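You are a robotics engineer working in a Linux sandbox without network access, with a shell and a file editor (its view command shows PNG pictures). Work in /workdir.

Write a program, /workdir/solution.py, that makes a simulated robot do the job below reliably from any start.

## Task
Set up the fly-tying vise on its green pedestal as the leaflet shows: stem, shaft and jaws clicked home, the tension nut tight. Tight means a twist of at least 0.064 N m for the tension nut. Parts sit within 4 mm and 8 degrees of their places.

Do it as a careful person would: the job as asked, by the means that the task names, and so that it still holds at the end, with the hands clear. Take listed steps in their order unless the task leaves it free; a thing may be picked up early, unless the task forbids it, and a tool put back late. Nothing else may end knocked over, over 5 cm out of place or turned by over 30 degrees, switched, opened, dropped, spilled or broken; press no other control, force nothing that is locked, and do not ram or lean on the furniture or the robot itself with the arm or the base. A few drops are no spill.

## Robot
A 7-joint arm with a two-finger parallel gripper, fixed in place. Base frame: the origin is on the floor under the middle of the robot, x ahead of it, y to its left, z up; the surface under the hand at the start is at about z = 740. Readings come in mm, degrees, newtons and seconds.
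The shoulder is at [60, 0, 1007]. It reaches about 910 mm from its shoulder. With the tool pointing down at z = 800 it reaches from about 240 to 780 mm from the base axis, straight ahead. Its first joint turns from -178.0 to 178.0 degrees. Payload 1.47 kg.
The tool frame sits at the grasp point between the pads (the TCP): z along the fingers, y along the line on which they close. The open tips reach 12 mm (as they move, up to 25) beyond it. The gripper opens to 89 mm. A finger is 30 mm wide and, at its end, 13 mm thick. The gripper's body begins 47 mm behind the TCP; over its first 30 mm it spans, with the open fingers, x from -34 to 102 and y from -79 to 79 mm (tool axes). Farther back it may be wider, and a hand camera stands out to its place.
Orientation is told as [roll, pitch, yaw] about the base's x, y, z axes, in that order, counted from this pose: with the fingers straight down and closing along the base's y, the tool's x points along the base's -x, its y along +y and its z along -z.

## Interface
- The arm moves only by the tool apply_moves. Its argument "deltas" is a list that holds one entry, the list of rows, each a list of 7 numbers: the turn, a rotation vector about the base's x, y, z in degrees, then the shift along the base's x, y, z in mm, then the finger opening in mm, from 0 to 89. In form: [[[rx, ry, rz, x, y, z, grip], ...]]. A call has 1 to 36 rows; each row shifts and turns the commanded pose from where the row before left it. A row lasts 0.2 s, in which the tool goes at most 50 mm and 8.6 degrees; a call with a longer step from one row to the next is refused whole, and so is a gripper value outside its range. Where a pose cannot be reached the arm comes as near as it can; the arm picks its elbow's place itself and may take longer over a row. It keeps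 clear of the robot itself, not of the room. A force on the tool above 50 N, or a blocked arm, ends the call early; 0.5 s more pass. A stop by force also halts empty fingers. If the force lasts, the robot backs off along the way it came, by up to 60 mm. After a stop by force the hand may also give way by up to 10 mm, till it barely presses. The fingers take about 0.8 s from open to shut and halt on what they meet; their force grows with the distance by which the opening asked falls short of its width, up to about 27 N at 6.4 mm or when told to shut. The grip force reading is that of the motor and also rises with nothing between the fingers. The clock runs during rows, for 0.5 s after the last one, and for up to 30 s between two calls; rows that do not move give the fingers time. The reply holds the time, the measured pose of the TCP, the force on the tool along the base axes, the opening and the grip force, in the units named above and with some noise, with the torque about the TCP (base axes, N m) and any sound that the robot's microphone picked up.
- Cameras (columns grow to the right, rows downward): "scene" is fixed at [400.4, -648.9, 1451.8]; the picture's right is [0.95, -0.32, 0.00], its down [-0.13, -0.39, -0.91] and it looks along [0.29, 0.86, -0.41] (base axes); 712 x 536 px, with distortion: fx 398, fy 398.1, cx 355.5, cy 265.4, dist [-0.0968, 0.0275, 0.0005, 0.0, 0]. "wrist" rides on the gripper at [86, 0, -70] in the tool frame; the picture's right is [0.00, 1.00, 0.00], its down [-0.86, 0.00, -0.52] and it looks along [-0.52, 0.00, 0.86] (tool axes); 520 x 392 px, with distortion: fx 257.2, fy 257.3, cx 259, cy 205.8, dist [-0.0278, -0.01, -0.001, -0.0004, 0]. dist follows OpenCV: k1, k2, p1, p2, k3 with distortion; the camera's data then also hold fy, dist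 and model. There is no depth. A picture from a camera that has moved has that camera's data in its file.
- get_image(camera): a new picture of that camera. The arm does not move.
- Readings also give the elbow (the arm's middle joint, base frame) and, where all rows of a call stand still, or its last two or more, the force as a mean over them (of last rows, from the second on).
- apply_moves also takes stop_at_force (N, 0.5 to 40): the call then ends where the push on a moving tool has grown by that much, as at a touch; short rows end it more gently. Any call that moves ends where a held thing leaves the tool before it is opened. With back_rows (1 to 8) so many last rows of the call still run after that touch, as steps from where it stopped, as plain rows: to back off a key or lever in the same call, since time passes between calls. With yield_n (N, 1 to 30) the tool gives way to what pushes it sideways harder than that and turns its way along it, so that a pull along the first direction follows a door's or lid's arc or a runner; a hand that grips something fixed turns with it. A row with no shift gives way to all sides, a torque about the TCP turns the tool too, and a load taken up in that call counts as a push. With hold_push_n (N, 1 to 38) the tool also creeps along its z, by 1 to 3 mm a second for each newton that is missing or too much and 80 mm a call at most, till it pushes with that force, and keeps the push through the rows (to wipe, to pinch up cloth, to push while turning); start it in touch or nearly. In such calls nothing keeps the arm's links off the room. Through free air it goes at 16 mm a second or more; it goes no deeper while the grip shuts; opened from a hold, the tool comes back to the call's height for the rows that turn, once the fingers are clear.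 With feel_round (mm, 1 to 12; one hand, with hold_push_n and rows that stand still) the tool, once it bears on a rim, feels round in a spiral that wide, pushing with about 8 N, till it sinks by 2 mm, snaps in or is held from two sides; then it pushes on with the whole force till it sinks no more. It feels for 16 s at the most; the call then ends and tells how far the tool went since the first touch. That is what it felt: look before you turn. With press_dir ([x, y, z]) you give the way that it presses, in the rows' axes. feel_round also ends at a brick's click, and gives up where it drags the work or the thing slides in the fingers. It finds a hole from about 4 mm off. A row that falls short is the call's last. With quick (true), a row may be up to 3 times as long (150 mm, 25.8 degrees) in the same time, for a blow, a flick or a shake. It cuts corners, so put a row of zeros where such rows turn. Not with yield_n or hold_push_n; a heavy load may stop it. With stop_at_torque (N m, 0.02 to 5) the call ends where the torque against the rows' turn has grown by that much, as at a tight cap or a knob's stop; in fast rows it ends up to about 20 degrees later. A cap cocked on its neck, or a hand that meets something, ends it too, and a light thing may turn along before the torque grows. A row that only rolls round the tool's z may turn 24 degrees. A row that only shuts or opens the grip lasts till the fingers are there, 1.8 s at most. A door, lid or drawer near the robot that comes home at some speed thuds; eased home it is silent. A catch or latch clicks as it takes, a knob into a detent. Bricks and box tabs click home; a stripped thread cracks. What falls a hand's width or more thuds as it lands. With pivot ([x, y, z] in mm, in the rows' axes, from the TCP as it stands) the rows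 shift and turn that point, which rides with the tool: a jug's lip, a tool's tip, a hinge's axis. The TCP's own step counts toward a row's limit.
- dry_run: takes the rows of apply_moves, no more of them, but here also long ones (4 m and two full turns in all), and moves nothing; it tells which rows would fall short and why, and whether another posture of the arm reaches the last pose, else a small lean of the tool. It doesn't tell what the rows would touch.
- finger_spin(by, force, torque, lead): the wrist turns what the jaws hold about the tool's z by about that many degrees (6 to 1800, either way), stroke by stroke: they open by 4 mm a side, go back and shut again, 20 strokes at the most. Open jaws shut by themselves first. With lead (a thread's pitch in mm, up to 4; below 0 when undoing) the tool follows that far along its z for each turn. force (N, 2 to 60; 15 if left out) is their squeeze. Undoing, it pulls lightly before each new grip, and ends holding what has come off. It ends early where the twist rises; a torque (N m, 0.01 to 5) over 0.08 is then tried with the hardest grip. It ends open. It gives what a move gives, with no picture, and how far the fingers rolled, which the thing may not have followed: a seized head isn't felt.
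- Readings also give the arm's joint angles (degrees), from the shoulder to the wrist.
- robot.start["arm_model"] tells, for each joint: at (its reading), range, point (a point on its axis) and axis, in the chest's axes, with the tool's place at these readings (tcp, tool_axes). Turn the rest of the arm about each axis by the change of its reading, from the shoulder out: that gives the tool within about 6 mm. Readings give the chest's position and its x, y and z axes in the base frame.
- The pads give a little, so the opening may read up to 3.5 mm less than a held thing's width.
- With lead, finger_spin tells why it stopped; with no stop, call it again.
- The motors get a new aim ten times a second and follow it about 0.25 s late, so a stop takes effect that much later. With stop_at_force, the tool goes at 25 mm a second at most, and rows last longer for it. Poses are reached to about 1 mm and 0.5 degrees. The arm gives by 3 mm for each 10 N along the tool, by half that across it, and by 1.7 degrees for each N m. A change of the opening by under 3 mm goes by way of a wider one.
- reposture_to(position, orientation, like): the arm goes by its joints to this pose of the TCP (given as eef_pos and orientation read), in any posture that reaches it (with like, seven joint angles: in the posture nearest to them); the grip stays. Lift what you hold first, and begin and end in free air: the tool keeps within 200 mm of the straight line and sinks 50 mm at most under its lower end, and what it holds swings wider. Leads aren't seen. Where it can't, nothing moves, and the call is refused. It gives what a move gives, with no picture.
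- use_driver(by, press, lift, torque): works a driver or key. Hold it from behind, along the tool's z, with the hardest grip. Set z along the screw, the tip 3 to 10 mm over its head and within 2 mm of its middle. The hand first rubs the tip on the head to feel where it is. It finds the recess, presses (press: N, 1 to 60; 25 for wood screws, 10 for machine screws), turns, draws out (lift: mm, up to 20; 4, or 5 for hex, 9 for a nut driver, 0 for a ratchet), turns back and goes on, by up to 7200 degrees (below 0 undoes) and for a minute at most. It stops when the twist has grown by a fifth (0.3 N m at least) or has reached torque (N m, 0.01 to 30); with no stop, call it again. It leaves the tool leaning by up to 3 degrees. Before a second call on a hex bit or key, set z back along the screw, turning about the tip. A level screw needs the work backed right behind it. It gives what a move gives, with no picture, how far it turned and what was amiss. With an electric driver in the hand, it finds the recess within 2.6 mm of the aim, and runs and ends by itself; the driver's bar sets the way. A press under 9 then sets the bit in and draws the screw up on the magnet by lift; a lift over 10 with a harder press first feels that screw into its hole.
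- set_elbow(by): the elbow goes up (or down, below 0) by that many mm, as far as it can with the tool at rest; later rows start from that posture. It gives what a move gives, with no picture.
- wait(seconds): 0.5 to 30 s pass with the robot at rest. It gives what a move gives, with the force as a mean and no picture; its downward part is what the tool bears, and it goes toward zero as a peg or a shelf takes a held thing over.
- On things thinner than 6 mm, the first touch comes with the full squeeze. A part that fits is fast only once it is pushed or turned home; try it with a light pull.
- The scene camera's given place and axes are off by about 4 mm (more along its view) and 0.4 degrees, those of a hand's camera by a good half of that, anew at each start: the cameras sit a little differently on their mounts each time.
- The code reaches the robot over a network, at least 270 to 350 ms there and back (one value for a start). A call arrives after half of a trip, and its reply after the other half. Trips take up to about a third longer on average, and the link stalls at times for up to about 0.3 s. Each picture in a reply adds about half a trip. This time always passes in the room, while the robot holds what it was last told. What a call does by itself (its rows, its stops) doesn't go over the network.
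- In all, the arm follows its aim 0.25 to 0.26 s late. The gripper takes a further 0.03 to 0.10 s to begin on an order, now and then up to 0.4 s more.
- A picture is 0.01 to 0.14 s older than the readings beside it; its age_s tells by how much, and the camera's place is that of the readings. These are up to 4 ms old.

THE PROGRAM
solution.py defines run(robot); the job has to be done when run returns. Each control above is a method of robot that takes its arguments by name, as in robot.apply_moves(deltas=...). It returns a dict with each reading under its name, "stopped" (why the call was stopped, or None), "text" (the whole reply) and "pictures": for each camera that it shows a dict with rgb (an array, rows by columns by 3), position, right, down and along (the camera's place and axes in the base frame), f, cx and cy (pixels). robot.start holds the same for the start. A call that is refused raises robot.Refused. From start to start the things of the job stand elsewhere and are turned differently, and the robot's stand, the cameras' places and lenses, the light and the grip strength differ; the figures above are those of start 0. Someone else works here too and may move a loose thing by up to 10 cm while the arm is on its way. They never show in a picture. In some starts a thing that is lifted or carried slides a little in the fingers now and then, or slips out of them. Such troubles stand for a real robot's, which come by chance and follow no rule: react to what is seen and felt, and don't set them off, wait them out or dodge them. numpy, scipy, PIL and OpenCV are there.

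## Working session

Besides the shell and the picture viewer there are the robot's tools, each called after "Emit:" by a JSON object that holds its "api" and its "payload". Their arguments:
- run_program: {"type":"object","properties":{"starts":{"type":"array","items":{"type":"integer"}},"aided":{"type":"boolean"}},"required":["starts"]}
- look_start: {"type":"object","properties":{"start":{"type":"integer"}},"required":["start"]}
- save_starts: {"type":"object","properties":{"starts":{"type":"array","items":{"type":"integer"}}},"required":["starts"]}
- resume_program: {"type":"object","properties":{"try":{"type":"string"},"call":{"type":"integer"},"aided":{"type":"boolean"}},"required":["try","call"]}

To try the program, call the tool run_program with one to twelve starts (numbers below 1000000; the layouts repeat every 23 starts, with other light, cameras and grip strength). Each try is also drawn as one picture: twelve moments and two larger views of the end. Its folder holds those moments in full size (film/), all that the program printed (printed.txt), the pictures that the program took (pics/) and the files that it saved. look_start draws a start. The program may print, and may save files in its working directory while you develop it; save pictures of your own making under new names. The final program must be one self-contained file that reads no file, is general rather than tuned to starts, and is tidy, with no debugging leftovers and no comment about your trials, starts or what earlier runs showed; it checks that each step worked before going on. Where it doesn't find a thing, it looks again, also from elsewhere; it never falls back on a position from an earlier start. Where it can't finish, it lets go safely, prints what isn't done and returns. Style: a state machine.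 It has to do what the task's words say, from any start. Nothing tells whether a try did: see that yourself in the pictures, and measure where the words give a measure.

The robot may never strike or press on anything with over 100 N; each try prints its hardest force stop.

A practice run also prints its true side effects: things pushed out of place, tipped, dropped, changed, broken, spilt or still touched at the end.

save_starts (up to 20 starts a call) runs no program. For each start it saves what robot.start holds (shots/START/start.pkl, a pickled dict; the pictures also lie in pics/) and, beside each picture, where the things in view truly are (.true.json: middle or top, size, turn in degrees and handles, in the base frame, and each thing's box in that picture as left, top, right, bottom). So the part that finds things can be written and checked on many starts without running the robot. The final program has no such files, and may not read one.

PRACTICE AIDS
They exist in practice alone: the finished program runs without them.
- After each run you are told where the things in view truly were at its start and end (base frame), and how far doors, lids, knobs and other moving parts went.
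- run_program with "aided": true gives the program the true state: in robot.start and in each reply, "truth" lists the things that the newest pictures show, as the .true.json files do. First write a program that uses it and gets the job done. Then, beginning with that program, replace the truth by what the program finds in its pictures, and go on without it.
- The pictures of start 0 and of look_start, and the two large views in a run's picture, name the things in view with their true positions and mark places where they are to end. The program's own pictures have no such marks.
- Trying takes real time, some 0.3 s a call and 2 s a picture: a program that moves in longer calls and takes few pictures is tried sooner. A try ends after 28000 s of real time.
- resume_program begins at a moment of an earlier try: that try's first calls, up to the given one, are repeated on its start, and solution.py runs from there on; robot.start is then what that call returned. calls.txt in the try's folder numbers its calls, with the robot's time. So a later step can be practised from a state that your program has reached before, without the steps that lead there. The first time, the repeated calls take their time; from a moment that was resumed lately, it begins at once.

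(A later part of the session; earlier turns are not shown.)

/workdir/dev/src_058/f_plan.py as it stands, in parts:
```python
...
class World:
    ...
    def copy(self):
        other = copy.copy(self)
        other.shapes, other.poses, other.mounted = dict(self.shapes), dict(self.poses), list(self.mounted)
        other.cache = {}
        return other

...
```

Emit:
{"api": "run_program", "payload": {"starts": [312,313,314,315,316,317,318,319,320,321,322,323], "aided": false}}

```text
start 312: the program ran to its end; ended at 2359 s after 1260 calls; force stops 0; side effects: none; picture: runs/058_start312/film.png
truly, at the start (base frame, mm): vise pedestal middle [473.0, 247.0, 759.0], turned -60.0 degrees; thread spool middle [538.0, 530.0, 754.0], turned -3.0 degrees; thread spool middle [488.0, 617.0, 754.0], turned 65.0 degrees; stacker cup middle [654.0, 219.0, 756.0], turned -79.0 degrees; stacker funnel middle [561.0, 140.0, 758.0], turned -112.0 degrees; stop collar middle [320.0, 296.0, 753.0], turned -58.0 degrees; bobbin cradle middle [132.0, 535.0, 784.0], turned -87.0 degrees; spacer sleeve middle [207.0, 284.0, 747.0], turned 136.0 degrees; sight plate arm middle [607.0, 388.0, 751.0], turned -54.0 degrees; sight plate middle [340.0, 507.0, 779.0], turned -44.0 degrees; vise head middle [753.0, 162.0, 769.0], turned -144.0 degrees; friction washer middle [457.0, 101.0, 742.0], turned -71.0 degrees; crank handle middle [622.0, -53.0, 750.0], turned -80.0 degrees; vise stem middle [279.0, 552.0, 824.0], turned -44.0 degrees; rotary shaft middle [829.0, 57.0, 770.0], turned -144.0 degrees; tension nut middle [681.0, 48.0, 761.0], turned -54.0 degrees
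truly, at the end (base frame, mm): vise pedestal middle [473.0, 247.0, 759.0], turned -60.0 degrees; thread spool middle [433.0, 250.0, 770.0], turned -14.0 degrees; thread spool middle [453.0, 215.0, 770.0], turned 120.0 degrees; stacker cup middle [415.0, 286.0, 772.0], turned -121.0 degrees; stacker funnel middle [415.0, 286.0, 782.0], turned -87.0 degrees; stop collar middle [514.0, 213.0, 821.0], turned -69.0 degrees; bobbin cradle middle [478.0, 273.0, 869.0], turned -59.0 degrees; spacer sleeve middle [514.0, 213.0, 849.0], turned -77.0 degrees; sight plate arm middle [505.0, 271.0, 864.0], turned -61.0 degrees; sight plate middle [505.0, 326.0, 890.0], turned -61.0 degrees; vise head middle [513.0, 214.0, 912.0], turned -152.0 degrees; crank handle middle [524.0, 193.0, 949.0], turned 28.0 degrees; vise stem middle [514.0, 213.0, 832.0], turned -61.0 degrees; rotary shaft middle [510.0, 220.0, 905.0], turned -152.0 degrees; tension nut middle [529.0, 184.0, 920.0], turned -78.0 degrees; vise jaw middle [479.0, 271.0, 902.0], turned -152.0 degrees
stacker cup: it slipped out of the fingers
sight arm: it slipped out of the fingers
The vise is set up.

start 313: the program ran to its end; ended at 2422 s after 1226 calls; force stops 0; side effects: none; picture: runs/058_start313/film.png
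truly, at the start (base frame, mm): vise pedestal middle [461.0, 275.0, 759.0], turned 35.0 degrees; thread spool middle [96.0, 614.0, 754.0], turned -120.0 degrees; thread spool middle [382.0, 379.0, 754.0], turned 15.0 degrees; stacker cup middle [515.0, 168.0, 756.0], turned 80.0 degrees; stacker funnel middle [572.0, -56.0, 758.0], turned -77.0 degrees; stop collar middle [312.0, 314.0, 745.0], turned -8.0 degrees; bobbin cradle middle [540.0, 485.0, 784.0], turned -56.0 degrees; spacer sleeve middle [38.0, 584.0, 748.0], turned 139.0 degrees; sight plate arm middle [201.0, 545.0, 759.0], turned -65.0 degrees; sight plate middle [310.0, 591.0, 779.0], turned -43.0 degrees; vise head middle [777.0, 214.0, 769.0], turned -147.0 degrees; friction washer middle [818.0, -26.0, 742.0], turned 44.0 degrees; crank handle middle [606.0, 108.0, 753.0], turned 82.0 degrees; vise stem middle [249.0, 635.0, 824.0], turned -43.0 degrees; rotary shaft middle [849.0, 106.0, 770.0], turned -147.0 degrees; tension nut middle [701.0, 103.0, 761.0], turned -57.0 degrees
truly, at the end (base frame, mm): vise pedestal middle [415.0, 239.0, 759.0], turned 115.0 degrees; thread spool middle [455.0, 234.0, 770.0], turned -101.0 degrees; thread spool middle [438.0, 270.0, 770.0], turned 92.0 degrees; stacker cup middle [471.0, 197.0, 772.0], turned 179.0 degrees; stacker funnel middle [471.0, 197.0, 782.0], turned 34.0 degrees; stop collar middle [377.0, 277.0, 821.0], turned -21.0 degrees; bobbin cradle middle [406.0, 213.0, 869.0], turned 114.0 degrees; sight plate arm middle [383.0, 219.0, 864.0], turned 116.0 degrees; sight plate middle [382.0, 163.0, 890.0], turned -63.0 degrees; vise head middle [378.0, 276.0, 912.0], turned 26.0 degrees; friction washer middle [371.0, 291.0, 920.0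], turned -161.0 degrees; crank handle middle [366.0, 295.0, 950.0], turned -154.0 degrees; vise stem middle [377.0, 277.0, 832.0], turned -64.0 degrees; rotary shaft middle [381.0, 270.0, 905.0], turned 26.0 degrees; tension nut middle [363.0, 306.0, 921.0], turned 26.0 degrees; vise jaw middle [410.0, 219.0, 901.0], turned 26.0 degrees
washer: it slipped out of the fingers
The vise is set up.

start 314: the program ran to its end; ended at 2796 s after 1506 calls; force stops 0; side effects: none; picture: runs/058_start314/film.png
truly, at the start (base frame, mm): vise pedestal middle [457.0, 344.0, 759.0], turned -48.0 degrees; thread spool middle [550.0, 461.0, 754.0], turned 73.0 degrees; thread spool middle [154.0, 434.0, 754.0], turned -101.0 degrees; stacker cup middle [482.0, 179.0, 756.0], turned 110.0 degrees; stacker funnel middle [351.0, 197.0, 758.0], turned 70.0 degrees; stop collar middle [371.0, 446.0, 745.0], turned -31.0 degrees; bobbin cradle middle [378.0, 260.0, 784.0], turned 152.0 degrees; spacer sleeve middle [230.0, 351.0, 748.0], turned -134.0 degrees; sight plate arm middle [176.0, 750.0, 751.0], turned 163.0 degrees; sight plate middle [318.0, 643.0, 779.0], turned -45.0 degrees; vise head middle [726.0, 232.0, 769.0], turned -152.0 degrees; friction washer middle [570.0, 519.0, 742.0], turned -75.0 degrees; crank handle middle [746.0, -28.0, 746.0], turned -34.0 degrees; vise stem middle [258.0, 689.0, 824.0], turned -45.0 degrees; rotary shaft middle [787.0, 118.0, 770.0], turned -152.0 degrees; tension nut middle [640.0, 128.0, 761.0], turned -62.0 degrees
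truly, at the end (base frame, mm): vise pedestal middle [457.0, 344.0, 759.0], turned -48.0 degrees; thread spool middle [418.0, 337.0, 770.0], turned 60.0 degrees; thread spool middle [444.0, 308.0, 770.0], turned -135.0 degrees; stacker cup middle [392.0, 369.0, 772.0], turned 127.0 degrees; stacker funnel middle [392.0, 369.0, 782.0], turned 84.0 degrees; bobbin cradle middle [458.0, 372.0, 869.0], turned -49.0 degrees; sight plate arm middle [483.0, 374.0, 864.0], turned -48.0 degrees; sight plate middle [470.0, 426.0, 890.0], turned -48.0 degrees; vise head middle [503.0, 320.0, 912.0], turned -138.0 degrees; crank handle middle [518.0, 303.0, 949.0], turned 42.0 degrees; rotary shaft middle [499.0, 326.0, 905.0], turned -138.0 degrees; vise jaw middle [457.0, 367.0, 902.0], turned -138.0 degrees; stem parts board middle [258.0, 555.0, 754.0], turned -45.0 degrees
jaws: it slipped out of the fingers
The vise is set up.

start 315: the program ran to its end; ended at 3046 s after 1552 calls; force stops 0; side effects: none; picture: runs/058_start315/film.png
truly, at the start (base frame, mm): vise pedestal middle [467.0, 185.0, 759.0], turned -56.0 degrees; thread spool middle [542.0, 379.0, 754.0], turned 68.0 degrees; thread spool middle [220.0, 565.0, 762.0], turned 142.0 degrees; stacker cup middle [777.0, 251.0, 756.0], turned -169.0 degrees; stacker funnel middle [576.0, 98.0, 758.0], turned -129.0 degrees; stop collar middle [302.0, 480.0, 753.0], turned -8.0 degrees; bobbin cradle middle [621.0, 329.0, 784.0], turned -156.0 degrees; spacer sleeve middle [277.0, 258.0, 748.0], turned 148.0 degrees; sight plate arm middle [502.0, 458.0, 751.0], turned -118.0 degrees; sight plate middle [312.0, 546.0, 779.0], turned -48.0 degrees; vise head middle [752.0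, 149.0, 769.0], turned -140.0 degrees; crank handle middle [694.0, -110.0, 750.0], turned 75.0 degrees; vise stem middle [254.0, 595.0, 824.0], turned -48.0 degrees; rotary shaft middle [836.0, 50.0, 770.0], turned -140.0 degrees; tension nut middle [690.0, 29.0, 761.0], turned -50.0 degrees; vise jaw middle [721.0, 71.0, 768.0], turned -140.0 degrees
truly, at the end (base frame, mm): vise pedestal middle [467.0, 185.0, 759.0], turned -56.0 degrees; thread spool middle [427.0, 185.0, 770.0], turned 48.0 degrees; thread spool middle [449.0, 152.0, 770.0], turned 58.0 degrees; stacker cup middle [405.0, 220.0, 772.0], turned 124.0 degrees; stacker funnel middle [406.0, 220.0, 782.0], turned -115.0 degrees; stop collar middle [510.0, 154.0, 821.0], turned -54.0 degrees; bobbin cradle middle [471.0, 212.0, 869.0], turned -56.0 degrees; spacer sleeve middle [510.0, 154.0, 848.0], turned -12.0 degrees; sight plate arm middle [496.0, 211.0, 864.0], turned -56.0 degrees; sight plate middle [490.0, 264.0, 890.0], turned -56.0 degrees; vise head middle [509.0, 155.0, 912.0], turned -146.0 degrees; friction washer middle [518.0, 141.0, 920.0], turned -148.0 degrees; crank handle middle [522.0, 137.0, 950.0], turned 34.0 degrees; vise stem middle [510.0, 154.0, 832.0], turned -56.0 degrees; rotary shaft middle [505.0, 161.0, 905.0], turned -146.0 degrees; tension nut middle [528.0, 127.0, 921.0], turned -144.0 degrees
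washer: it slipped out of the fingers
head: it slipped out of the fingers
jaws: it slipped out of the fingers
The vise is set up.

start 316: the program ran to its end; ended at 2507 s after 1337 calls; force stops 0; side effects: none; picture: runs/058_start316/film.png
truly, at the start (base frame, mm): vise pedestal middle [381.0, 451.0, 759.0], turned -105.0 degrees; thread spool middle [276.0, 354.0, 754.0], turned -146.0 degrees; thread spool middle [248.0, 771.0, 754.0], turned -46.0 degrees; stacker cup middle [309.0, 308.0, 756.0], turned -60.0 degrees; stacker funnel middle [291.0, 238.0, 758.0], turned 82.0 degrees; stop collar middle [224.0, 462.0, 750.0], turned 89.0 degrees; bobbin cradle middle [492.0, 350.0, 784.0], turned -145.0 degrees; spacer sleeve middle [222.0, 399.0, 748.0], turned 68.0 degrees; sight plate arm middle [100.0, 634.0, 759.0], turned 148.0 degrees; sight plate middle [205.0, 674.0, 779.0], turned -40.0 degrees; vise head middle [586.0, 289.0, 769.0], turned -137.0 degrees; friction washer middle [647.0, 326.0, 742.0], turned -170.0 degrees; crank handle middle [380.0, 117.0, 746.0], turned 52.0 degrees; vise stem middle [141.0, 714.0, 824.0], turned -40.0 degrees; rotary shaft middle [673.0, 194.0, 770.0], turned -137.0 degrees; tension nut middle [528.0, 167.0, 761.0], turned -47.0 degrees
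truly, at the end (base frame, mm): vise pedestal middle [407.0, 454.0, 759.0], turned -86.0 degrees; thread spool middle [372.0, 474.0, 770.0], turned -117.0 degrees; thread spool middle [375.0, 434.0, 770.0], turned -51.0 degrees; stacker cup middle [372.0, 515.0, 772.0], turned -31.0 degrees; stacker funnel middle [372.0, 515.0, 782.0], turned 124.0 degrees; stop collar middle [429.0, 406.0, 821.0], turned 138.0 degrees; bobbin cradle middle [425.0, 476.0, 869.0], turned -87.0 degrees; spacer sleeve middle [428.0, 406.0, 849.0], turned 41.0 degrees; sight plate arm middle [446.0, 461.0, 864.0], turned -87.0 degrees; sight plate middle [468.0, 511.0, 891.0], turned -86.0 degrees; vise head middle [428.0, 407.0, 912.0], turned -176.0 degrees; friction washer middle [429.0, 390.0, 920.0], turned 66.0 degrees; crank handle middle [430.0, 384.0, 949.0], turned 4.0 degrees; vise stem middle [428.0, 406.0, 832.0], turned -86.0 degrees; rotary shaft middle [427.0, 414.0, 905.0], turned -176.0 degrees; tension nut middle [431.0, 373.0, 920.0], turned -174.0 degrees
The vise is set up.

start 317: the program ran to its end; ended at 2806 s after 1507 calls; force stops 0; side effects: none; picture: runs/058_start317/film.png
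truly, at the start (base frame, mm): vise pedestal middle [436.0, 422.0, 759.0], turned -138.0 degrees; thread spool middle [247.0, 277.0, 754.0], turned 96.0 degrees; thread spool middle [372.0, 519.0, 754.0], turned 91.0 degrees; stacker cup middle [341.0, 235.0, 756.0], turned -121.0 degrees; stacker funnel middle [395.0, 176.0, 758.0], turned 20.0 degrees; stop collar middle [300.0, 333.0, 745.0], turned -42.0 degrees; bobbin cradle middle [263.0, 761.0, 784.0], turned 158.0 degrees; spacer sleeve middle [380.0, 292.0, 748.0], turned -121.0 degrees; sight plate arm middle [255.0, 526.0, 759.0], turned -52.0 degrees; sight plate middle [241.0, 641.0, 779.0], turned -47.0 degrees; vise head middle [672.0, 251.0, 769.0], turned -152.0 degrees; friction washer middle [263.0, 392.0, 742.0], turned -157.0 degrees; crank handle middle [600.0, 297.0, 746.0], turned 166.0 degrees; vise stem middle [182.0, 689.0, 824.0], turned -47.0 degrees; rotary shaft middle [733.0, 137.0, 770.0], turned -152.0 degrees; tension nut middle [586.0, 147.0, 761.0], turned -62.0 degrees
truly, at the end (base frame, mm): vise pedestal middle [500.0, 379.0, 759.0], turned -105.0 degrees; thread spool middle [473.0, 408.0, 770.0], turned 108.0 degrees; thread spool middle [463.0, 370.0, 770.0], turned 99.0 degrees; stacker cup middle [486.0, 447.0, 772.0], turned 137.0 degrees; stacker funnel middle [486.0, 447.0, 782.0], turned 56.0 degrees; stop collar middle [504.0, 326.0, 821.0], turned -42.0 degrees; bobbin cradle middle [521.0, 394.0, 869.0], turned -104.0 degrees; spacer sleeve middle [504.0, 326.0, 849.0], turned -153.0 degrees; sight plate arm middle [538.0, 373.0, 864.0], turned -105.0 degrees; sight plate middle [575.0, 415.0, 890.0], turned -105.0 degrees; vise head middle [504.0, 327.0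, 912.0], turned 166.0 degrees; crank handle middle [498.0, 305.0, 949.0], turned -15.0 degrees; vise stem middle [504.0, 326.0, 832.0], turned -105.0 degrees; tension nut middle [496.0, 294.0, 920.0], turned -14.0 degrees; vise jaw middle [517.0, 391.0, 902.0], turned 166.0 degrees; stem parts board middle [178.0, 554.0, 754.0], turned -47.0 degrees
table: the pedestal is not where it was
The vise is set up.

start 318: the program ran to its end; ended at 2224 s after 1178 calls; force stops 0; side effects: none; picture: runs/058_start318/film.png
truly, at the start (base frame, mm): vise pedestal middle [299.0, 333.0, 759.0], turned 134.0 degrees; thread spool middle [498.0, 443.0, 754.0], turned -43.0 degrees; thread spool middle [59.0, 568.0, 762.0], turned -154.0 degrees; stacker cup middle [507.0, 163.0, 764.0], turned 40.0 degrees; stacker funnel middle [321.0, 179.0, 758.0], turned 95.0 degrees; stop collar middle [337.0, 657.0, 745.0], turned -149.0 degrees; bobbin cradle middle [118.0, 720.0, 784.0], turned -135.0 degrees; spacer sleeve middle [201.0, 271.0, 748.0], turned 54.0 degrees; sight plate arm middle [119.0, 492.0, 759.0], turned 134.0 degrees; sight plate middle [212.0, 608.0, 779.0], turned -45.0 degrees; vise head middle [532.0, 332.0, 769.0], turned -137.0 degrees; friction washer middle [625.0, 290.0, 750.0], turned -76.0 degrees; crank handle middle [416.0, 39.0, 746.0], turned -112.0 degrees; vise stem middle [152.0, 654.0, 824.0], turned -45.0 degrees; rotary shaft middle [620.0, 238.0, 770.0], turned -137.0 degrees; tension nut middle [475.0, 210.0, 761.0], turned -47.0 degrees
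truly, at the end (base frame, mm): vise pedestal middle [299.0, 333.0, 759.0], turned 134.0 degrees; thread spool middle [339.0, 341.0, 770.0], turned -47.0 degrees; thread spool middle [311.0, 369.0, 770.0], turned 178.0 degrees; stacker cup middle [366.0, 310.0, 772.0], turned 74.0 degrees; stacker funnel middle [366.0, 311.0, 782.0], turned 119.0 degrees; stop collar middle [252.0, 356.0, 821.0], turned -158.0 degrees; bobbin cradle middle [301.0, 306.0, 869.0], turned 135.0 degrees; spacer sleeve middle [251.0, 356.0, 849.0], turned 65.0 degrees; sight plate arm middle [275.0, 302.0, 864.0], turned 135.0 degrees; sight plate middle [292.0, 250.0, 890.0], turned -45.0 degrees; vise head middle [252.0, 355.0, 912.0], turned 45.0 degrees; friction washer middle [240.0, 367.0, 920.0], turned 43.0 degrees; crank handle middle [236.0, 371.0, 949.0], turned -135.0 degrees; vise stem middle [251.0, 356.0, 832.0], turned -45.0 degrees; rotary shaft middle [257.0, 350.0, 905.0], turned 45.0 degrees; tension nut middle [228.0, 379.0, 920.0], turned 44.0 degrees
The vise is set up.

start 319: the program ran to its end; ended at 2326 s after 1250 calls; force stops 0; side effects: none; picture: runs/058_start319/film.png
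truly, at the start (base frame, mm): vise pedestal middle [520.0, -8.0, 759.0], turned 0.0 degrees; thread spool middle [489.0, 131.0, 750.0], turned 170.0 degrees; thread spool middle [275.0, 94.0, 754.0], turned 90.0 degrees; stacker cup middle [409.0, -118.0, 756.0], turned -135.0 degrees; stacker funnel middle [470.0, -178.0, 758.0], turned -119.0 degrees; stop collar middle [335.0, 97.0, 745.0], turned -68.0 degrees; bobbin cradle middle [339.0, -64.0, 784.0], turned 95.0 degrees; spacer sleeve middle [624.0, 187.0, 748.0], turned 64.0 degrees; sight plate arm middle [413.0, 347.0, 759.0], turned -86.0 degrees; sight plate middle [479.0, 299.0, 779.0], turned -88.0 degrees; vise head middle [534.0, -274.0, 769.0], turned 177.0 degrees; friction washer middle [283.0, -414.0, 742.0], turned 116.0 degrees; crank handle middle [376.0, -180.0, 746.0], turned 86.0 degrees; vise stem middle [466.0, 373.0, 824.0], turned -88.0 degrees; rotary shaft middle [527.0, -403.0, 770.0], turned 177.0 degrees; tension nut middle [406.0, -319.0, 761.0], turned -93.0 degrees
truly, at the end (base frame, mm): vise pedestal middle [452.0, -47.0, 759.0], turned -88.0 degrees; thread spool middle [417.0, -27.0, 770.0], turned 121.0 degrees; thread spool middle [419.0, -67.0, 770.0], turned -12.0 degrees; stacker cup middle [418.0, 15.0, 772.0], turned 138.0 degrees; stacker funnel middle [418.0, 15.0, 782.0], turned -180.0 degrees; stop collar middle [472.0, -96.0, 821.0], turned -99.0 degrees; bobbin cradle middle [471.0, -26.0, 869.0], turned -89.0 degrees; spacer sleeve middle [472.0, -96.0, 849.0], turned 18.0 degrees; sight plate arm middle [490.0, -41.0, 864.0], turned -87.0 degrees; sight plate middle [512.0, 8.0, 890.0], turned -87.0 degrees; vise head middle [471.0, -95.0, 912.0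], turned -177.0 degrees; friction washer middle [472.0, -112.0, 920.0], turned 168.0 degrees; crank handle middle [472.0, -118.0, 949.0], turned 3.0 degrees; vise stem middle [472.0, -96.0, 832.0], turned -177.0 degrees; rotary shaft middle [471.0, -88.0, 905.0], turned -177.0 degrees; tension nut middle [473.0, -129.0, 920.0], turned -50.0 degrees
stem: the hand has no room
stem: the hand has no room
bobbin cradle: the arm refused a move (it found no way there; nothing moved)
The vise is set up.

start 320: the program ran to its end; ended at 2364 s after 1241 calls; force stops 0; side effects: none; picture: runs/058_start320/film.png
truly, at the start (base frame, mm): vise pedestal middle [555.0, -14.0, 759.0], turned 161.0 degrees; thread spool middle [631.0, 133.0, 754.0], turned 176.0 degrees; thread spool middle [505.0, 324.0, 762.0], turned -177.0 degrees; stacker cup middle [417.0, 34.0, 756.0], turned 169.0 degrees; stacker funnel middle [356.0, 32.0, 758.0], turned 74.0 degrees; stop collar middle [608.0, 424.0, 745.0], turned -66.0 degrees; bobbin cradle middle [344.0, 466.0, 784.0], turned -116.0 degrees; spacer sleeve middle [326.0, 177.0, 748.0], turned -97.0 degrees; sight plate arm middle [479.0, 205.0, 759.0], turned 177.0 degrees; sight plate middle [580.0, 280.0, 779.0], turned -90.0 degrees; vise head middle [618.0, -181.0, 769.0], turned 173.0 degrees; friction washer middle [469.0, -460.0, 742.0], turned 175.0 degrees; crank handle middle [407.0, -357.0, 752.0], turned -6.0 degrees; vise stem middle [570.0, 355.0, 824.0], turned -90.0 degrees; rotary shaft middle [603.0, -309.0, 770.0], turned 173.0 degrees; tension nut middle [488.0, -216.0, 761.0], turned -97.0 degrees
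truly, at the end (base frame, mm): vise pedestal middle [565.0, 12.0, 759.0], turned 143.0 degrees; thread spool middle [603.0, 26.0, 770.0], turned 143.0 degrees; thread spool middle [571.0, 50.0, 770.0], turned 125.0 degrees; stacker cup middle [634.0, -1.0, 772.0], turned 143.0 degrees; stacker funnel middle [634.0, -1.0, 782.0], turned 53.0 degrees; stop collar middle [515.0, 28.0, 821.0], turned -76.0 degrees; bobbin cradle middle [570.0, -14.0, 869.0], turned 143.0 degrees; spacer sleeve middle [515.0, 28.0, 849.0], turned -91.0 degrees; sight plate arm middle [546.0, -21.0, 864.0], turned 143.0 degrees; sight plate middle [570.0, -70.0, 890.0], turned 144.0 degrees; vise head middle [515.0, 27.0, 912.0], turned 53.0 degrees; crank handle middle [497.0, 42.0, 949.0], turned -127.0 degrees; vise stem middle [514.0, 28.0, 832.0], turned -127.0 degrees; tension nut middle [488.0, 47.0, 920.0], turned -127.0 degrees; vise jaw middle [569.0, -11.0, 902.0], turned 53.0 degrees; head parts board middle [522.0, -255.0, 764.0], turned -97.0 degrees
spacer sleeve: the fingers closed to 0.0 mm instead of 15.8
The vise is set up.

start 321: the program ran to its end; ended at 2476 s after 1327 calls; force stops 1, the hardest at 50 N; side effects: none; picture: runs/058_start321/film.png
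truly, at the start (base frame, mm): vise pedestal middle [373.0, 350.0, 759.0], turned -131.0 degrees; thread spool middle [130.0, 450.0, 754.0], turned 13.0 degrees; thread spool middle [191.0, 360.0, 754.0], turned 142.0 degrees; stacker cup middle [721.0, 271.0, 764.0], turned 145.0 degrees; stacker funnel middle [543.0, 302.0, 749.0], turned -160.0 degrees; stop collar middle [75.0, 608.0, 745.0], turned -137.0 degrees; bobbin cradle middle [280.0, 512.0, 792.0], turned -47.0 degrees; spacer sleeve middle [492.0, 424.0, 748.0], turned 50.0 degrees; sight plate arm middle [335.0, 579.0, 759.0], turned 137.0 degrees; sight plate middle [351.0, 641.0, 779.0], turned -47.0 degrees; vise head middle [680.0, 255.0, 769.0], turned -132.0 degrees; friction washer middle [574.0, -9.0, 742.0], turned 123.0 degrees; crank handle middle [521.0, 263.0, 746.0], turned -12.0 degrees; vise stem middle [292.0, 689.0, 824.0], turned -47.0 degrees; rotary shaft middle [776.0, 168.0, 770.0], turned -132.0 degrees; tension nut middle [634.0, 128.0, 761.0], turned -42.0 degrees
truly, at the end (base frame, mm): vise pedestal middle [423.0, 314.0, 759.0], turned -92.0 degrees; thread spool middle [390.0, 337.0, 770.0], turned 16.0 degrees; thread spool middle [389.0, 297.0, 770.0], turned 162.0 degrees; stacker cup middle [393.0, 378.0, 772.0], turned -135.0 degrees; stacker funnel middle [393.0, 378.0, 782.0], turned -123.0 degrees; stop collar middle [440.0, 264.0, 821.0], turned 169.0 degrees; bobbin cradle middle [441.0, 334.0, 869.0], turned -91.0 degrees; spacer sleeve middle [439.0, 264.0, 849.0], turned 77.0 degrees; sight plate arm middle [461.0, 318.0, 864.0], turned -91.0 degrees; sight plate middle [487.0, 366.0, 890.0], turned -91.0 degrees; vise head middle [439.0, 265.0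, 912.0], turned 178.0 degrees; crank handle middle [439.0, 242.0, 949.0], turned -2.0 degrees; vise stem middle [439.0, 264.0, 832.0], turned -92.0 degrees; rotary shaft middle [439.0, 272.0, 905.0], turned 178.0 degrees; tension nut middle [438.0, 231.0, 920.0], turned 180.0 degrees; vise jaw middle [438.0, 331.0, 902.0], turned 178.0 degrees
stem: the pedestal does not slide
The vise is set up.

start 322: the program ran to its end; ended at 3129 s after 1624 calls; force stops 0; side effects: none; picture: runs/058_start322/film.png
truly, at the start (base frame, mm): vise pedestal middle [276.0, 355.0, 759.0], turned -133.0 degrees; thread spool middle [294.0, 720.0, 754.0], turned 2.0 degrees; thread spool middle [40.0, 641.0, 762.0], turned -149.0 degrees; stacker cup middle [620.0, 366.0, 756.0], turned -18.0 degrees; stacker funnel middle [538.0, 3.0, 766.0], turned -96.0 degrees; stop collar middle [342.0, 593.0, 745.0], turned 34.0 degrees; bobbin cradle middle [471.0, 379.0, 784.0], turned -29.0 degrees; spacer sleeve middle [-76.0, 592.0, 747.0], turned 43.0 degrees; sight plate arm middle [137.0, 473.0, 759.0], turned 105.0 degrees; sight plate middle [171.0, 685.0, 779.0], turned -42.0 degrees; vise head middle [578.0, 254.0, 769.0], turned -137.0 degrees; friction washer middle [570.0, 426.0, 742.0], turned 97.0 degrees; crank handle middle [363.0, 230.0, 746.0], turned 40.0 degrees; vise stem middle [109.0, 728.0, 824.0], turned -42.0 degrees; rotary shaft middle [667.0, 160.0, 770.0], turned -137.0 degrees; tension nut middle [522.0, 132.0, 761.0], turned -47.0 degrees
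truly, at the end (base frame, mm): vise pedestal middle [278.0, 372.0, 759.0], turned 171.0 degrees; thread spool middle [305.0, 401.0, 770.0], turned -58.0 degrees; thread spool middle [266.0, 408.0, 770.0], turned 130.0 degrees; stacker cup middle [345.0, 393.0, 772.0], turned -11.0 degrees; stacker funnel middle [345.0, 393.0, 782.0], turned -101.0 degrees; stop collar middle [226.0, 362.0, 821.0], turned 16.0 degrees; bobbin cradle middle [295.0, 349.0, 869.0], turned 169.0 degrees; spacer sleeve middle [319.0, 592.0, 747.0], turned 167.0 degrees; sight plate arm middle [276.0, 332.0, 852.0], turned 170.0 degrees; sight plate middle [321.0, 299.0, 879.0], turned -10.0 degrees; vise head middle [227.0, 362.0, 912.0], turned 80.0 degrees; friction washer middle [211.0, 365.0, 920.0], turned -103.0 degrees; crank handle middle [204.0, 366.0, 949.0], turned -100.0 degrees; vise stem middle [226.0, 362.0, 832.0], turned -100.0 degrees; rotary shaft middle [234.0, 360.0, 905.0], turned 80.0 degrees; tension nut middle [194.0, 368.0, 920.0], turned 80.0 degrees
stacker cup: it sticks 7.0 mm short of its place
crank: it slipped out of the fingers
crank: it slipped out of the fingers
jaws: it slipped out of the fingers
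The vise is set up.

start 323: the program ran to its end; ended at 3264 s after 1713 calls; force stops 0; side effects: none; picture: runs/058_start323/film.png
truly, at the start (base frame, mm): vise pedestal middle [545.0, 237.0, 759.0], turned -135.0 degrees; thread spool middle [175.0, 629.0, 754.0], turned -150.0 degrees; thread spool middle [109.0, 578.0, 754.0], turned -67.0 degrees; stacker cup middle [696.0, 139.0, 764.0], turned 168.0 degrees; stacker funnel middle [463.0, 118.0, 758.0], turned 6.0 degrees; bobbin cradle middle [341.0, 209.0, 784.0], turned -32.0 degrees; spacer sleeve middle [382.0, 302.0, 748.0], turned 158.0 degrees; sight plate arm middle [401.0, 468.0, 756.0], turned -174.0 degrees; sight plate middle [303.0, 535.0, 779.0], turned -46.0 degrees; vise head middle [647.0, 148.0, 769.0], turned -134.0 degrees; friction washer middle [687.0, -1.0, 750.0], turned 45.0 degrees; crank handle middle [632.0, -114.0, 752.0], turned 85.0 degrees; vise stem middle [243.0, 582.0, 824.0], turned -46.0 degrees; rotary shaft middle [740.0, 58.0, 770.0], turned -134.0 degrees; tension nut middle [597.0, 22.0, 761.0], turned -44.0 degrees; vise jaw middle [623.0, 68.0, 768.0], turned -134.0 degrees
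truly, at the end (base frame, mm): vise pedestal middle [519.0, 241.0, 759.0], turned -118.0 degrees; thread spool middle [499.0, 277.0, 770.0], turned -177.0 degrees; thread spool middle [480.0, 241.0, 770.0], turned -117.0 degrees; stop collar middle [511.0, 189.0, 821.0], turned -113.0 degrees; bobbin cradle middle [543.0, 251.0, 869.0], turned -117.0 degrees; spacer sleeve middle [511.0, 189.0, 849.0], turned 141.0 degrees; sight plate arm middle [555.0, 227.0, 864.0], turned -118.0 degrees; sight plate middle [601.0, 257.0, 890.0], turned -118.0 degrees; vise head middle [512.0, 190.0, 912.0], turned 152.0 degrees; crank handle middle [501.0, 169.0, 949.0], turned -28.0 degrees; vise stem middle [511.0, 189.0, 832.0], turned -118.0 degrees; rotary shaft middle [515.0, 196.0, 905.0], turned 152.0 degrees; tension nut middle [496.0, 160.0, 920.0], turned -27.0 degrees; vise jaw middle [539.0, 250.0, 902.0], turned 152.0 degrees; head parts board middle [635.0, 42.0, 764.0], turned -43.0 degrees; stem parts board middle [242.0, 447.0, 754.0], turned -46.0 degrees
washer: the arm refused a move (it found no way there; nothing moved)
jaws: it does not click
jaws: it does not click
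The vise is set up.
```

View /workdir/runs/058_start322/film.png

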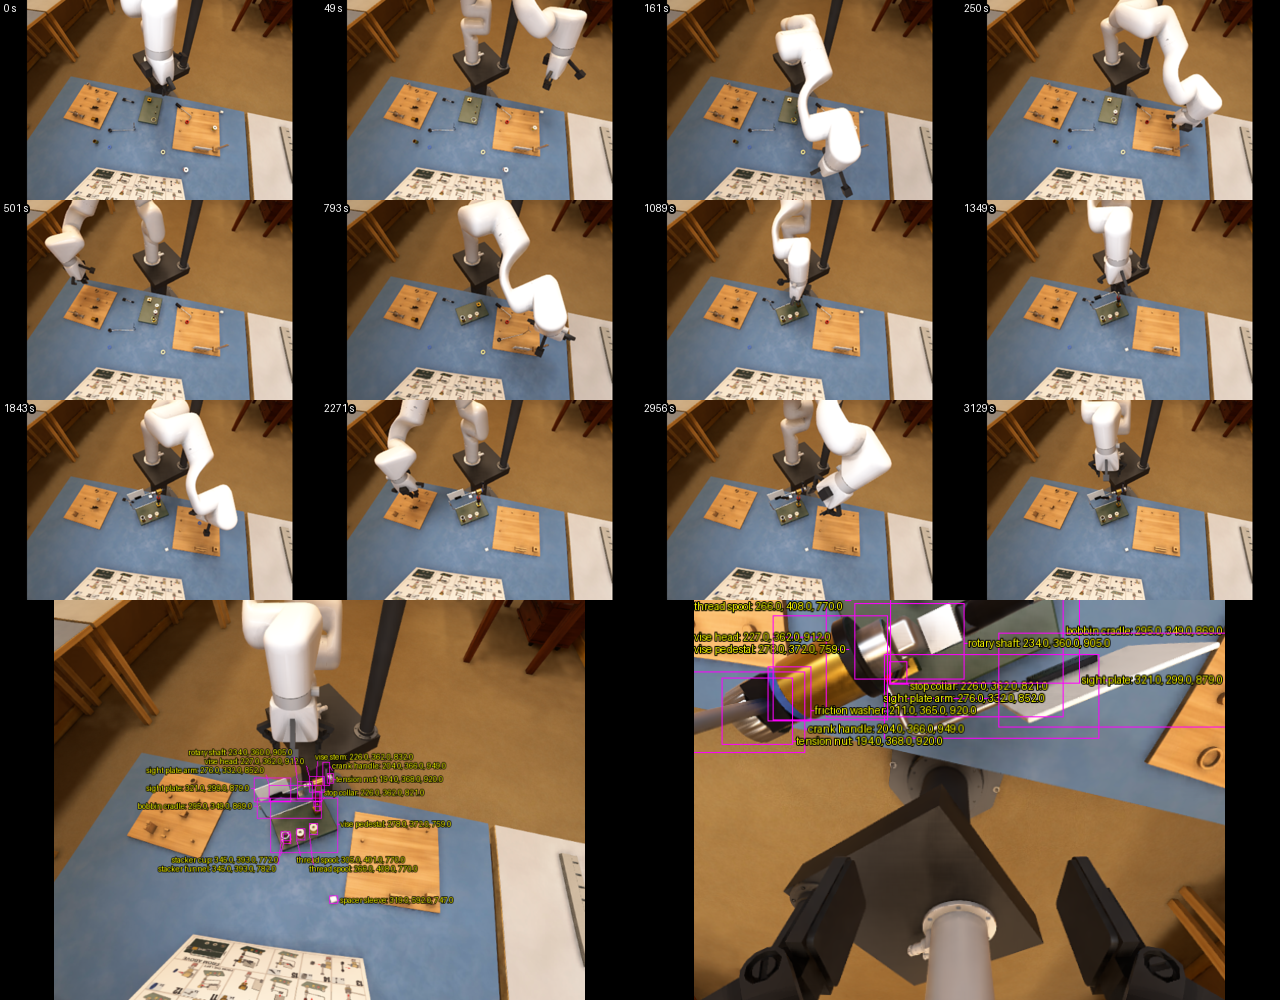

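```bash
cd /workdir/runs/058_start322; ls; ls pics | head -5; ls pics | wc -l; head -c 1500 calls.txt; cd ..; for d in 058_*; do echo $d $(grep -o -E "snap|pop|torque asked for|thud|crack" $d/calls.txt | sort | uniq -c | tr -s ' \n' ' '); done
```

```text
calls.txt
film
film.png
pics
printed.txt
solution.py
000_scene.json
000_scene.png
000_wrist.json
000_wrist.png
004_wrist.json
800
1 4.0 s reposture_to
2 6.5 s reposture_to
3 6.9 s get_image
4 8.8 s reposture_to
5 10.7 s reposture_to
6 11.1 s get_image
7 13.1 s reposture_to
8 13.5 s get_image
9 15.4 s reposture_to
10 15.8 s get_image
11 17.5 s reposture_to
12 17.9 s get_image
13 19.5 s reposture_to
14 19.9 s get_image
15 22.3 s reposture_to
16 22.6 s get_image
17 24.3 s reposture_to
18 24.9 s get_image
19 27.3 s reposture_to
20 28.6 s reposture_to
21 29.9 s reposture_to
22 31.9 s reposture_to
23 34.0 s reposture_to
24 36.0 s reposture_to
25 37.3 s reposture_to
26 38.8 s reposture_to
27 40.1 s reposture_to
28 40.5 s get_image
29 42.5 s reposture_to
30 43.8 s reposture_to
31 45.1 s reposture_to
32 47.1 s reposture_to
33 49.0 s reposture_to
34 51.0 s reposture_to
35 52.4 s reposture_to
36 53.7 s reposture_to
37 55.0 s reposture_to
38 55.4 s get_image
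39 57.0 s reposture_to
40 57.4 s get_image
41 58.9 s reposture_to
42 59.3 s get_image
43 61.0 s reposture_to
44 62.2 s reposture_to
45 62.6 s get_image
46 64.2 s reposture_to
47 64.5 s get_image
48 66.4 s reposture_to
49 66.8 s get_image
50 99.2 s reposture_to
51 99.6 s get_image
52 101.5 s reposture_to
53 103.1 s reposture_to
54 103.5 s get_image
55 105.4 s reposture_to
56 107.1 s reposture_to
57 107.5 s get_image
58 109.0 s reposture_to
59 110.6 s reposture_to
60 112.4 s reposture_to
61 113.7 s reposture_to
62 114.1 s get_image
63 117.5 s reposture_to
64 118.8 s reposture_to
65 119.2 s get_image
66 120.8 s reposture_to
67 123.0 s reposture_to
68 125.2 s repos058_start312
058_start313
058_start314
058_start315
058_start316
058_start317
058_start318
058_start319
058_start320
058_start321
058_start322
058_start323
```

```bash
cd /workdir/runs/058_start322; awk '$2>1150 && $2<1560' calls.txt | grep -v -E "reposture" | awk '{printf "%s:%d:%s ", $1,$2,substr($4,1,3)}'; echo; ls pics | sed -n '200,330p' | grep png | tr '\n' ' '; cat pics/004_wrist.json
```

```text
592:1159:get 593:1163:app 600:1173:get 601:1177:app 602:1180:app 603:1181:app 604:1181:get 605:1186:app 615:1202:get 617:1205:get 619:1215:app 620:1223:app 621:1234:app 622:1236:app 623:1238:app 624:1239:app 625:1242:app 629:1249:app 630:1249:get 636:1259:get 639:1263:get 642:1268:get 645:1273:get 649:1281:get 651:1283:get 654:1288:get 656:1291:get 659:1295:get 662:1300:get 665:1304:get 666:1308:app 668:1310:get 669:1314:app 670:1317:app 671:1318:app 672:1319:get 673:1323:app 678:1330:get 680:1341:app 681:1343:app 682:1344:app 683:1347:app 687:1354:app 688:1354:get 692:1360:get 699:1371:get 701:1374:get 703:1377:get 706:1383:get 709:1388:get 713:1394:get 717:1400:get 721:1407:get 725:1413:get 728:1417:get 729:1421:app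 733:1426:get 734:1430:app 735:1432:app 736:1432:get 737:1436:app 741:1442:get 743:1449:app 744:1451:app 745:1452:app 746:1454:app 747:1455:app 748:1458:app 751:1463:app 752:1464:get 756:1470:get 758:1473:get 761:1479:get 765:1486:get 768:1491:get 770:1494:get 772:1497:get 775:1501:get 777:1505:get 779:1510:get 782:1514:get 786:1522:get 790:1527:get 792:1530:get 793:1534:app 797:1541:get 798:1545:app 799:1547:app 800:1547:get 801:1551:app 
1267_wrist.png 126_wrist.png 1270_wrist.png 1277_wrist.png 1295_wrist.png 1299_wrist.png 1302_wrist.png 1308_wrist.png 130_wrist.png 1312_wrist.png 1316_wrist.png 1319_wrist.png 1324_wrist.png 1328_wrist.png 1331_wrist.png 1335_wrist.png 1340_wrist.png 1344_wrist.png 1347_wrist.png 1356_wrist.png 135_wrist.png 1360_wrist.png 1362_wrist.png 1364_wrist.png 1368_wrist.png 1373_wrist.png 1376_wrist.png 1378_wrist.png 1380_wrist.png 1383_wrist.png 1385_wrist.png 1387_wrist.png 1389_wrist.png 1392_wrist.png 139_wrist.png 1414_wrist.png 1418_wrist.png 141_wrist.png 1422_wrist.png 1426_wrist.png 1428_wrist.png 1434_wrist.png 1437_wrist.png 143_wrist.png 1441_wrist.png 1443_wrist.png 1448_wrist.png 1452_wrist.png 1459_wrist.png 1471_wrist.png 1475_wrist.png 1478_wrist.png 147_wrist.png 1480_wrist.png 1483_wrist.png 1486_wrist.png 1494_wrist.png 1504_wrist.png 1508_wrist.png 150_wrist.png 1512_wrist.png 1518_wrist.png 1521_wrist.png 1524_wrist.png 1542_wrist.png 1544_wrist.png {"position": [-37.5, 408.8, 1029.6], "right": [0.9732, 0.2299, -0.0021], "down": [0.2091, -0.8814, 0.4237], "along": [0.0955, -0.4127, -0.9058], "f": 257.2, "cx": 259.0, "cy": 205.8, "fy": 257.3, "dist": [-0.0278, -0.01, -0.001, -0.0004, 0], "model": "radial", "age_s": 0.035}
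```

```bash
cd /workdir/runs/058_start322; cat > /workdir/dev/sheet.py <<'E'
import sys,glob,cv2,numpy as np
d,a,b=sys.argv[1],int(sys.argv[2]),int(sys.argv[3])
fs=sorted((int(f.split('/')[-1].split('_')[0]),f) for f in glob.glob(d+'/pics/*_wrist.png'))
ims=[]
for n,f in fs:
    if a<=n<=b:
        im=cv2.resize(cv2.imread(f)[::-1,::-1].copy(),(390,294),interpolation=cv2.INTER_AREA); cv2.putText(im,str(n),(4,18),0,.6,(0,255,255),2); ims.append(im)
while len(ims)%4: ims.append(ims[0]*0)
cv2.imwrite('/tmp/sheet.png',np.vstack([np.hstack(ims[i:i+4]) for i in range(0,len(ims),4)]))
E
python /workdir/dev/sheet.py . 656 718
```

```text
(no output)
```

View /tmp/sheet.png

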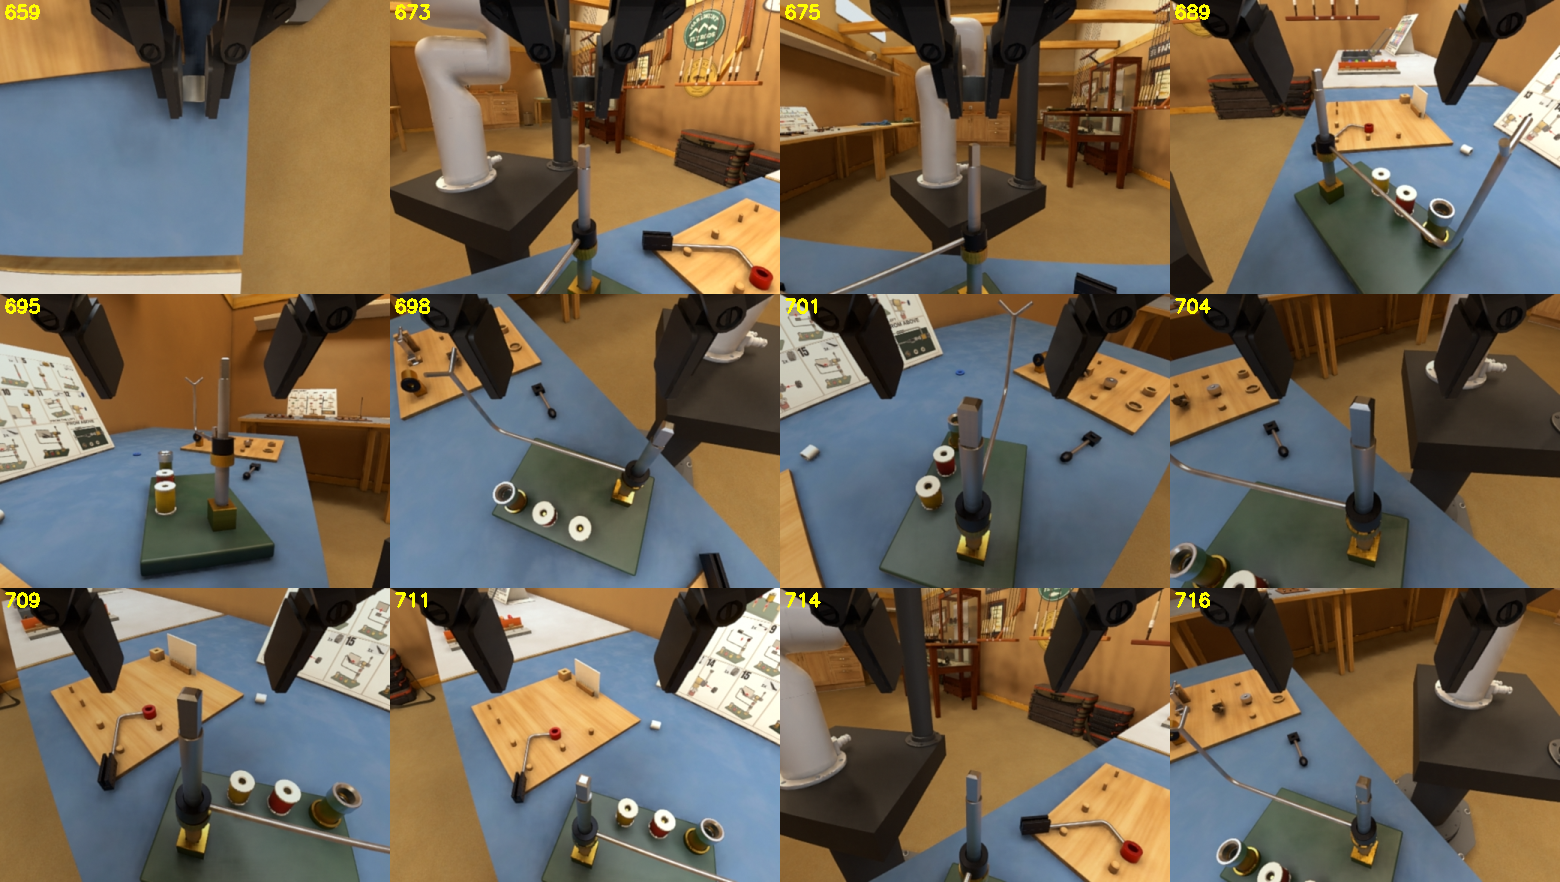

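```bash
cd /workdir/runs/058_start322; awk '$1>=600 && $1<=760' calls.txt | awk '{printf "%s:%d:%s ", $1,$2,substr($4,1,3)}'; echo; ls pics | grep wrist.png | cut -d_ -f1 | sort -n | awk '$1>=590 && $1<=800' | tr '\n' ' '; echo; grep -c get_image calls.txt; ls pics | grep -c wrist.png; grep -v -E "^[0-9]+ [0-9.]+ s [a-z_]+$" calls.txt | head; for n in 659 673 675 689; do cut -c1-140 pics/${n}_wrist.json; echo; done; cat /workdir/dev/q.py
```

```text
600:1173:get 601:1177:app 602:1180:app 603:1181:app 604:1181:get 605:1186:app 606:1188:rep 607:1189:rep 608:1191:rep 609:1193:rep 610:1195:rep 611:1197:rep 612:1199:rep 613:1200:rep 614:1202:rep 615:1202:get 616:1204:rep 617:1205:get 618:1207:rep 619:1215:app 620:1223:app 621:1234:app 622:1236:app 623:1238:app 624:1239:app 625:1242:app 626:1244:rep 627:1246:rep 628:1247:rep 629:1249:app 630:1249:get 631:1251:rep 632:1253:rep 633:1256:rep 634:1257:rep 635:1259:rep 636:1259:get 637:1261:rep 638:1263:rep 639:1263:get 640:1265:rep 641:1268:rep 642:1268:get 643:1271:rep 644:1273:rep 645:1273:get 646:1276:rep 647:1279:rep 648:1280:rep 649:1281:get 650:1283:rep 651:1283:get 652:1286:rep 653:1288:rep 654:1288:get 655:1291:rep 656:1291:get 657:1294:rep 658:1295:rep 659:1295:get 660:1298:rep 661:1300:rep 662:1300:get 663:1302:rep 664:1304:rep 665:1304:get 666:1308:app 667:1310:rep 668:1310:get 669:1314:app 670:1317:app 671:1318:app 672:1319:get 673:1323:app 674:1325:rep 675:1326:rep 676:1328:rep 677:1330:rep 678:1330:get 679:1333:rep 680:1341:app 681:1343:app 682:1344:app 683:1347:app 684:1349:rep 685:1351:rep 686:1352:rep 687:1354:app 688:1354:get 689:1356:rep 690:1358:rep 691:1360:rep 692:1360:get 693:1362:rep 694:1364:rep 695:1366:rep 696:1368:rep 697:1370:rep 698:1371:rep 699:1371:get 700:1374:rep 701:1374:get 702:1376:rep 703:1377:get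 704:1380:rep 705:1382:rep 706:1383:get 707:1387:rep 708:1388:rep 709:1388:get 710:1390:rep 711:1392:rep 712:1393:rep 713:1394:get 714:1395:rep 715:1397:rep 716:1400:rep 717:1400:get 718:1402:rep 719:1404:rep 720:1407:rep 721:1407:get 722:1410:rep 723:1412:rep 724:1413:rep 725:1413:get 726:1415:rep 727:1417:rep 728:1417:get 729:1421:app 730:1423:rep 731:1425:rep 732:1426:rep 733:1426:get 734:1430:app 735:1432:app 736:1432:get 737:1436:app 738:1438:rep 739:1440:rep 740:1441:rep 741:1442:get 742:1444:rep 743:1449:app 744:1451:app 745:1452:app 746:1454:app 747:1455:app 748:1458:app 749:1460:rep 750:1462:rep 751:1463:app 752:1464:get 753:1466:rep 754:1469:rep 755:1470:rep 756:1470:get 757:1473:rep 758:1473:get 759:1476:rep 760:1479:rep 
590 593 595 609 615 618 620 622 624 626 628 630 634 640 647 655 659 673 675 689 695 698 701 704 709 711 714 716 719 722 725 728 732 738 749 753 760 762 764 767 770 774 778 782 786 789 795 798 
398
399
{"position": [-76.3, 591.8, 878.5], "right": [0.7285, 0.685, 0.0001], "down": [0.6632, -0.7052, -0.2504], "along": [-0.1715, 0.1825, -0.9682

{"position": [348.6, 409.1, 946.3], "right": [0.3553, -0.9348, 0.0006], "down": [-0.2257, -0.0851, 0.9705], "along": [-0.9071, -0.3449, -0.2

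{"position": [313.3, 469.3, 930.5], "right": [0.7744, -0.6327, 0.001], "down": [-0.0863, -0.104, 0.9909], "along": [-0.6268, -0.7674, -0.135

{"position": [366.3, 260.9, 940.9], "right": [-0.7543, -0.6565, 0.0003], "down": [-0.336, 0.3865, 0.8589], "along": [-0.564, 0.6478, -0.5121

import sys,glob,pickle,time
src=''.join(open(f).read()+'\n' for f in sorted(glob.glob('/workdir/src/*.py')))
exec(compile(src,'src','exec'))
exec(open('/workdir/dev/hook.py').read().split('_measure=Job.measure')[0])
class Stub:
    Refused=KeyError
    start={'opening':89,'stopped':None,'joint angles':[0,0,0,90,0,90,0],'text':'','orientation':[0,0,0],'eef_pos':[400,0,1000]}
def load(f):
    z=pickle.load(open(f if f[0]=='/' else '/workdir/runs/'+f,'rb')); J=Job(Stub()); P=[]; more={}
    if len(z)==3:
        for d in z[0]:
            p=Picture.__new__(Picture); p.__dict__.update(d); p.maps={}; P.append(p)
        more=z[2]; z=z[1]
    thaw(J,z); return J,P,more
class R: n=0

import json
def shots(run,last,count):
    fs=sorted(glob.glob('/workdir/runs/%s/pics/*_wrist.png'%run),key=lambda f:int(f.split('/')[-1].split('_')[0]))
    fs=[f for f in fs if int(f.split('/')[-1].split('_')[0])<=last][-count:]
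    return [Picture({**json.load(open(f[:-3]+'json')),'rgb':cv2.imread(f)[:,:,::-1].copy()}) for f in fs]
def shots_by_call(run,last,count):
    calls=[l.split() for l in open('/workdir/runs/%s/calls.txt'%run)]
    fs=sorted(glob.glob('/workdir/runs/%s/pics/*_wrist.png'%run),key=lambda f:int(f.split('/')[-1].split('_')[0]))
    n=sum(1 for c in calls if c[0].isdigit() and int(c[0])<=last and c[-1]=='get_image'); tot=sum(1 for c in calls if c[-1]=='get_image')
    off=len(fs)-tot
    return [Picture({**json.load(open(f[:-3]+'json')),'rgb':cv2.imread(f)[:,:,::-1].copy()}) for f in fs[:n+off][-count:]]
```

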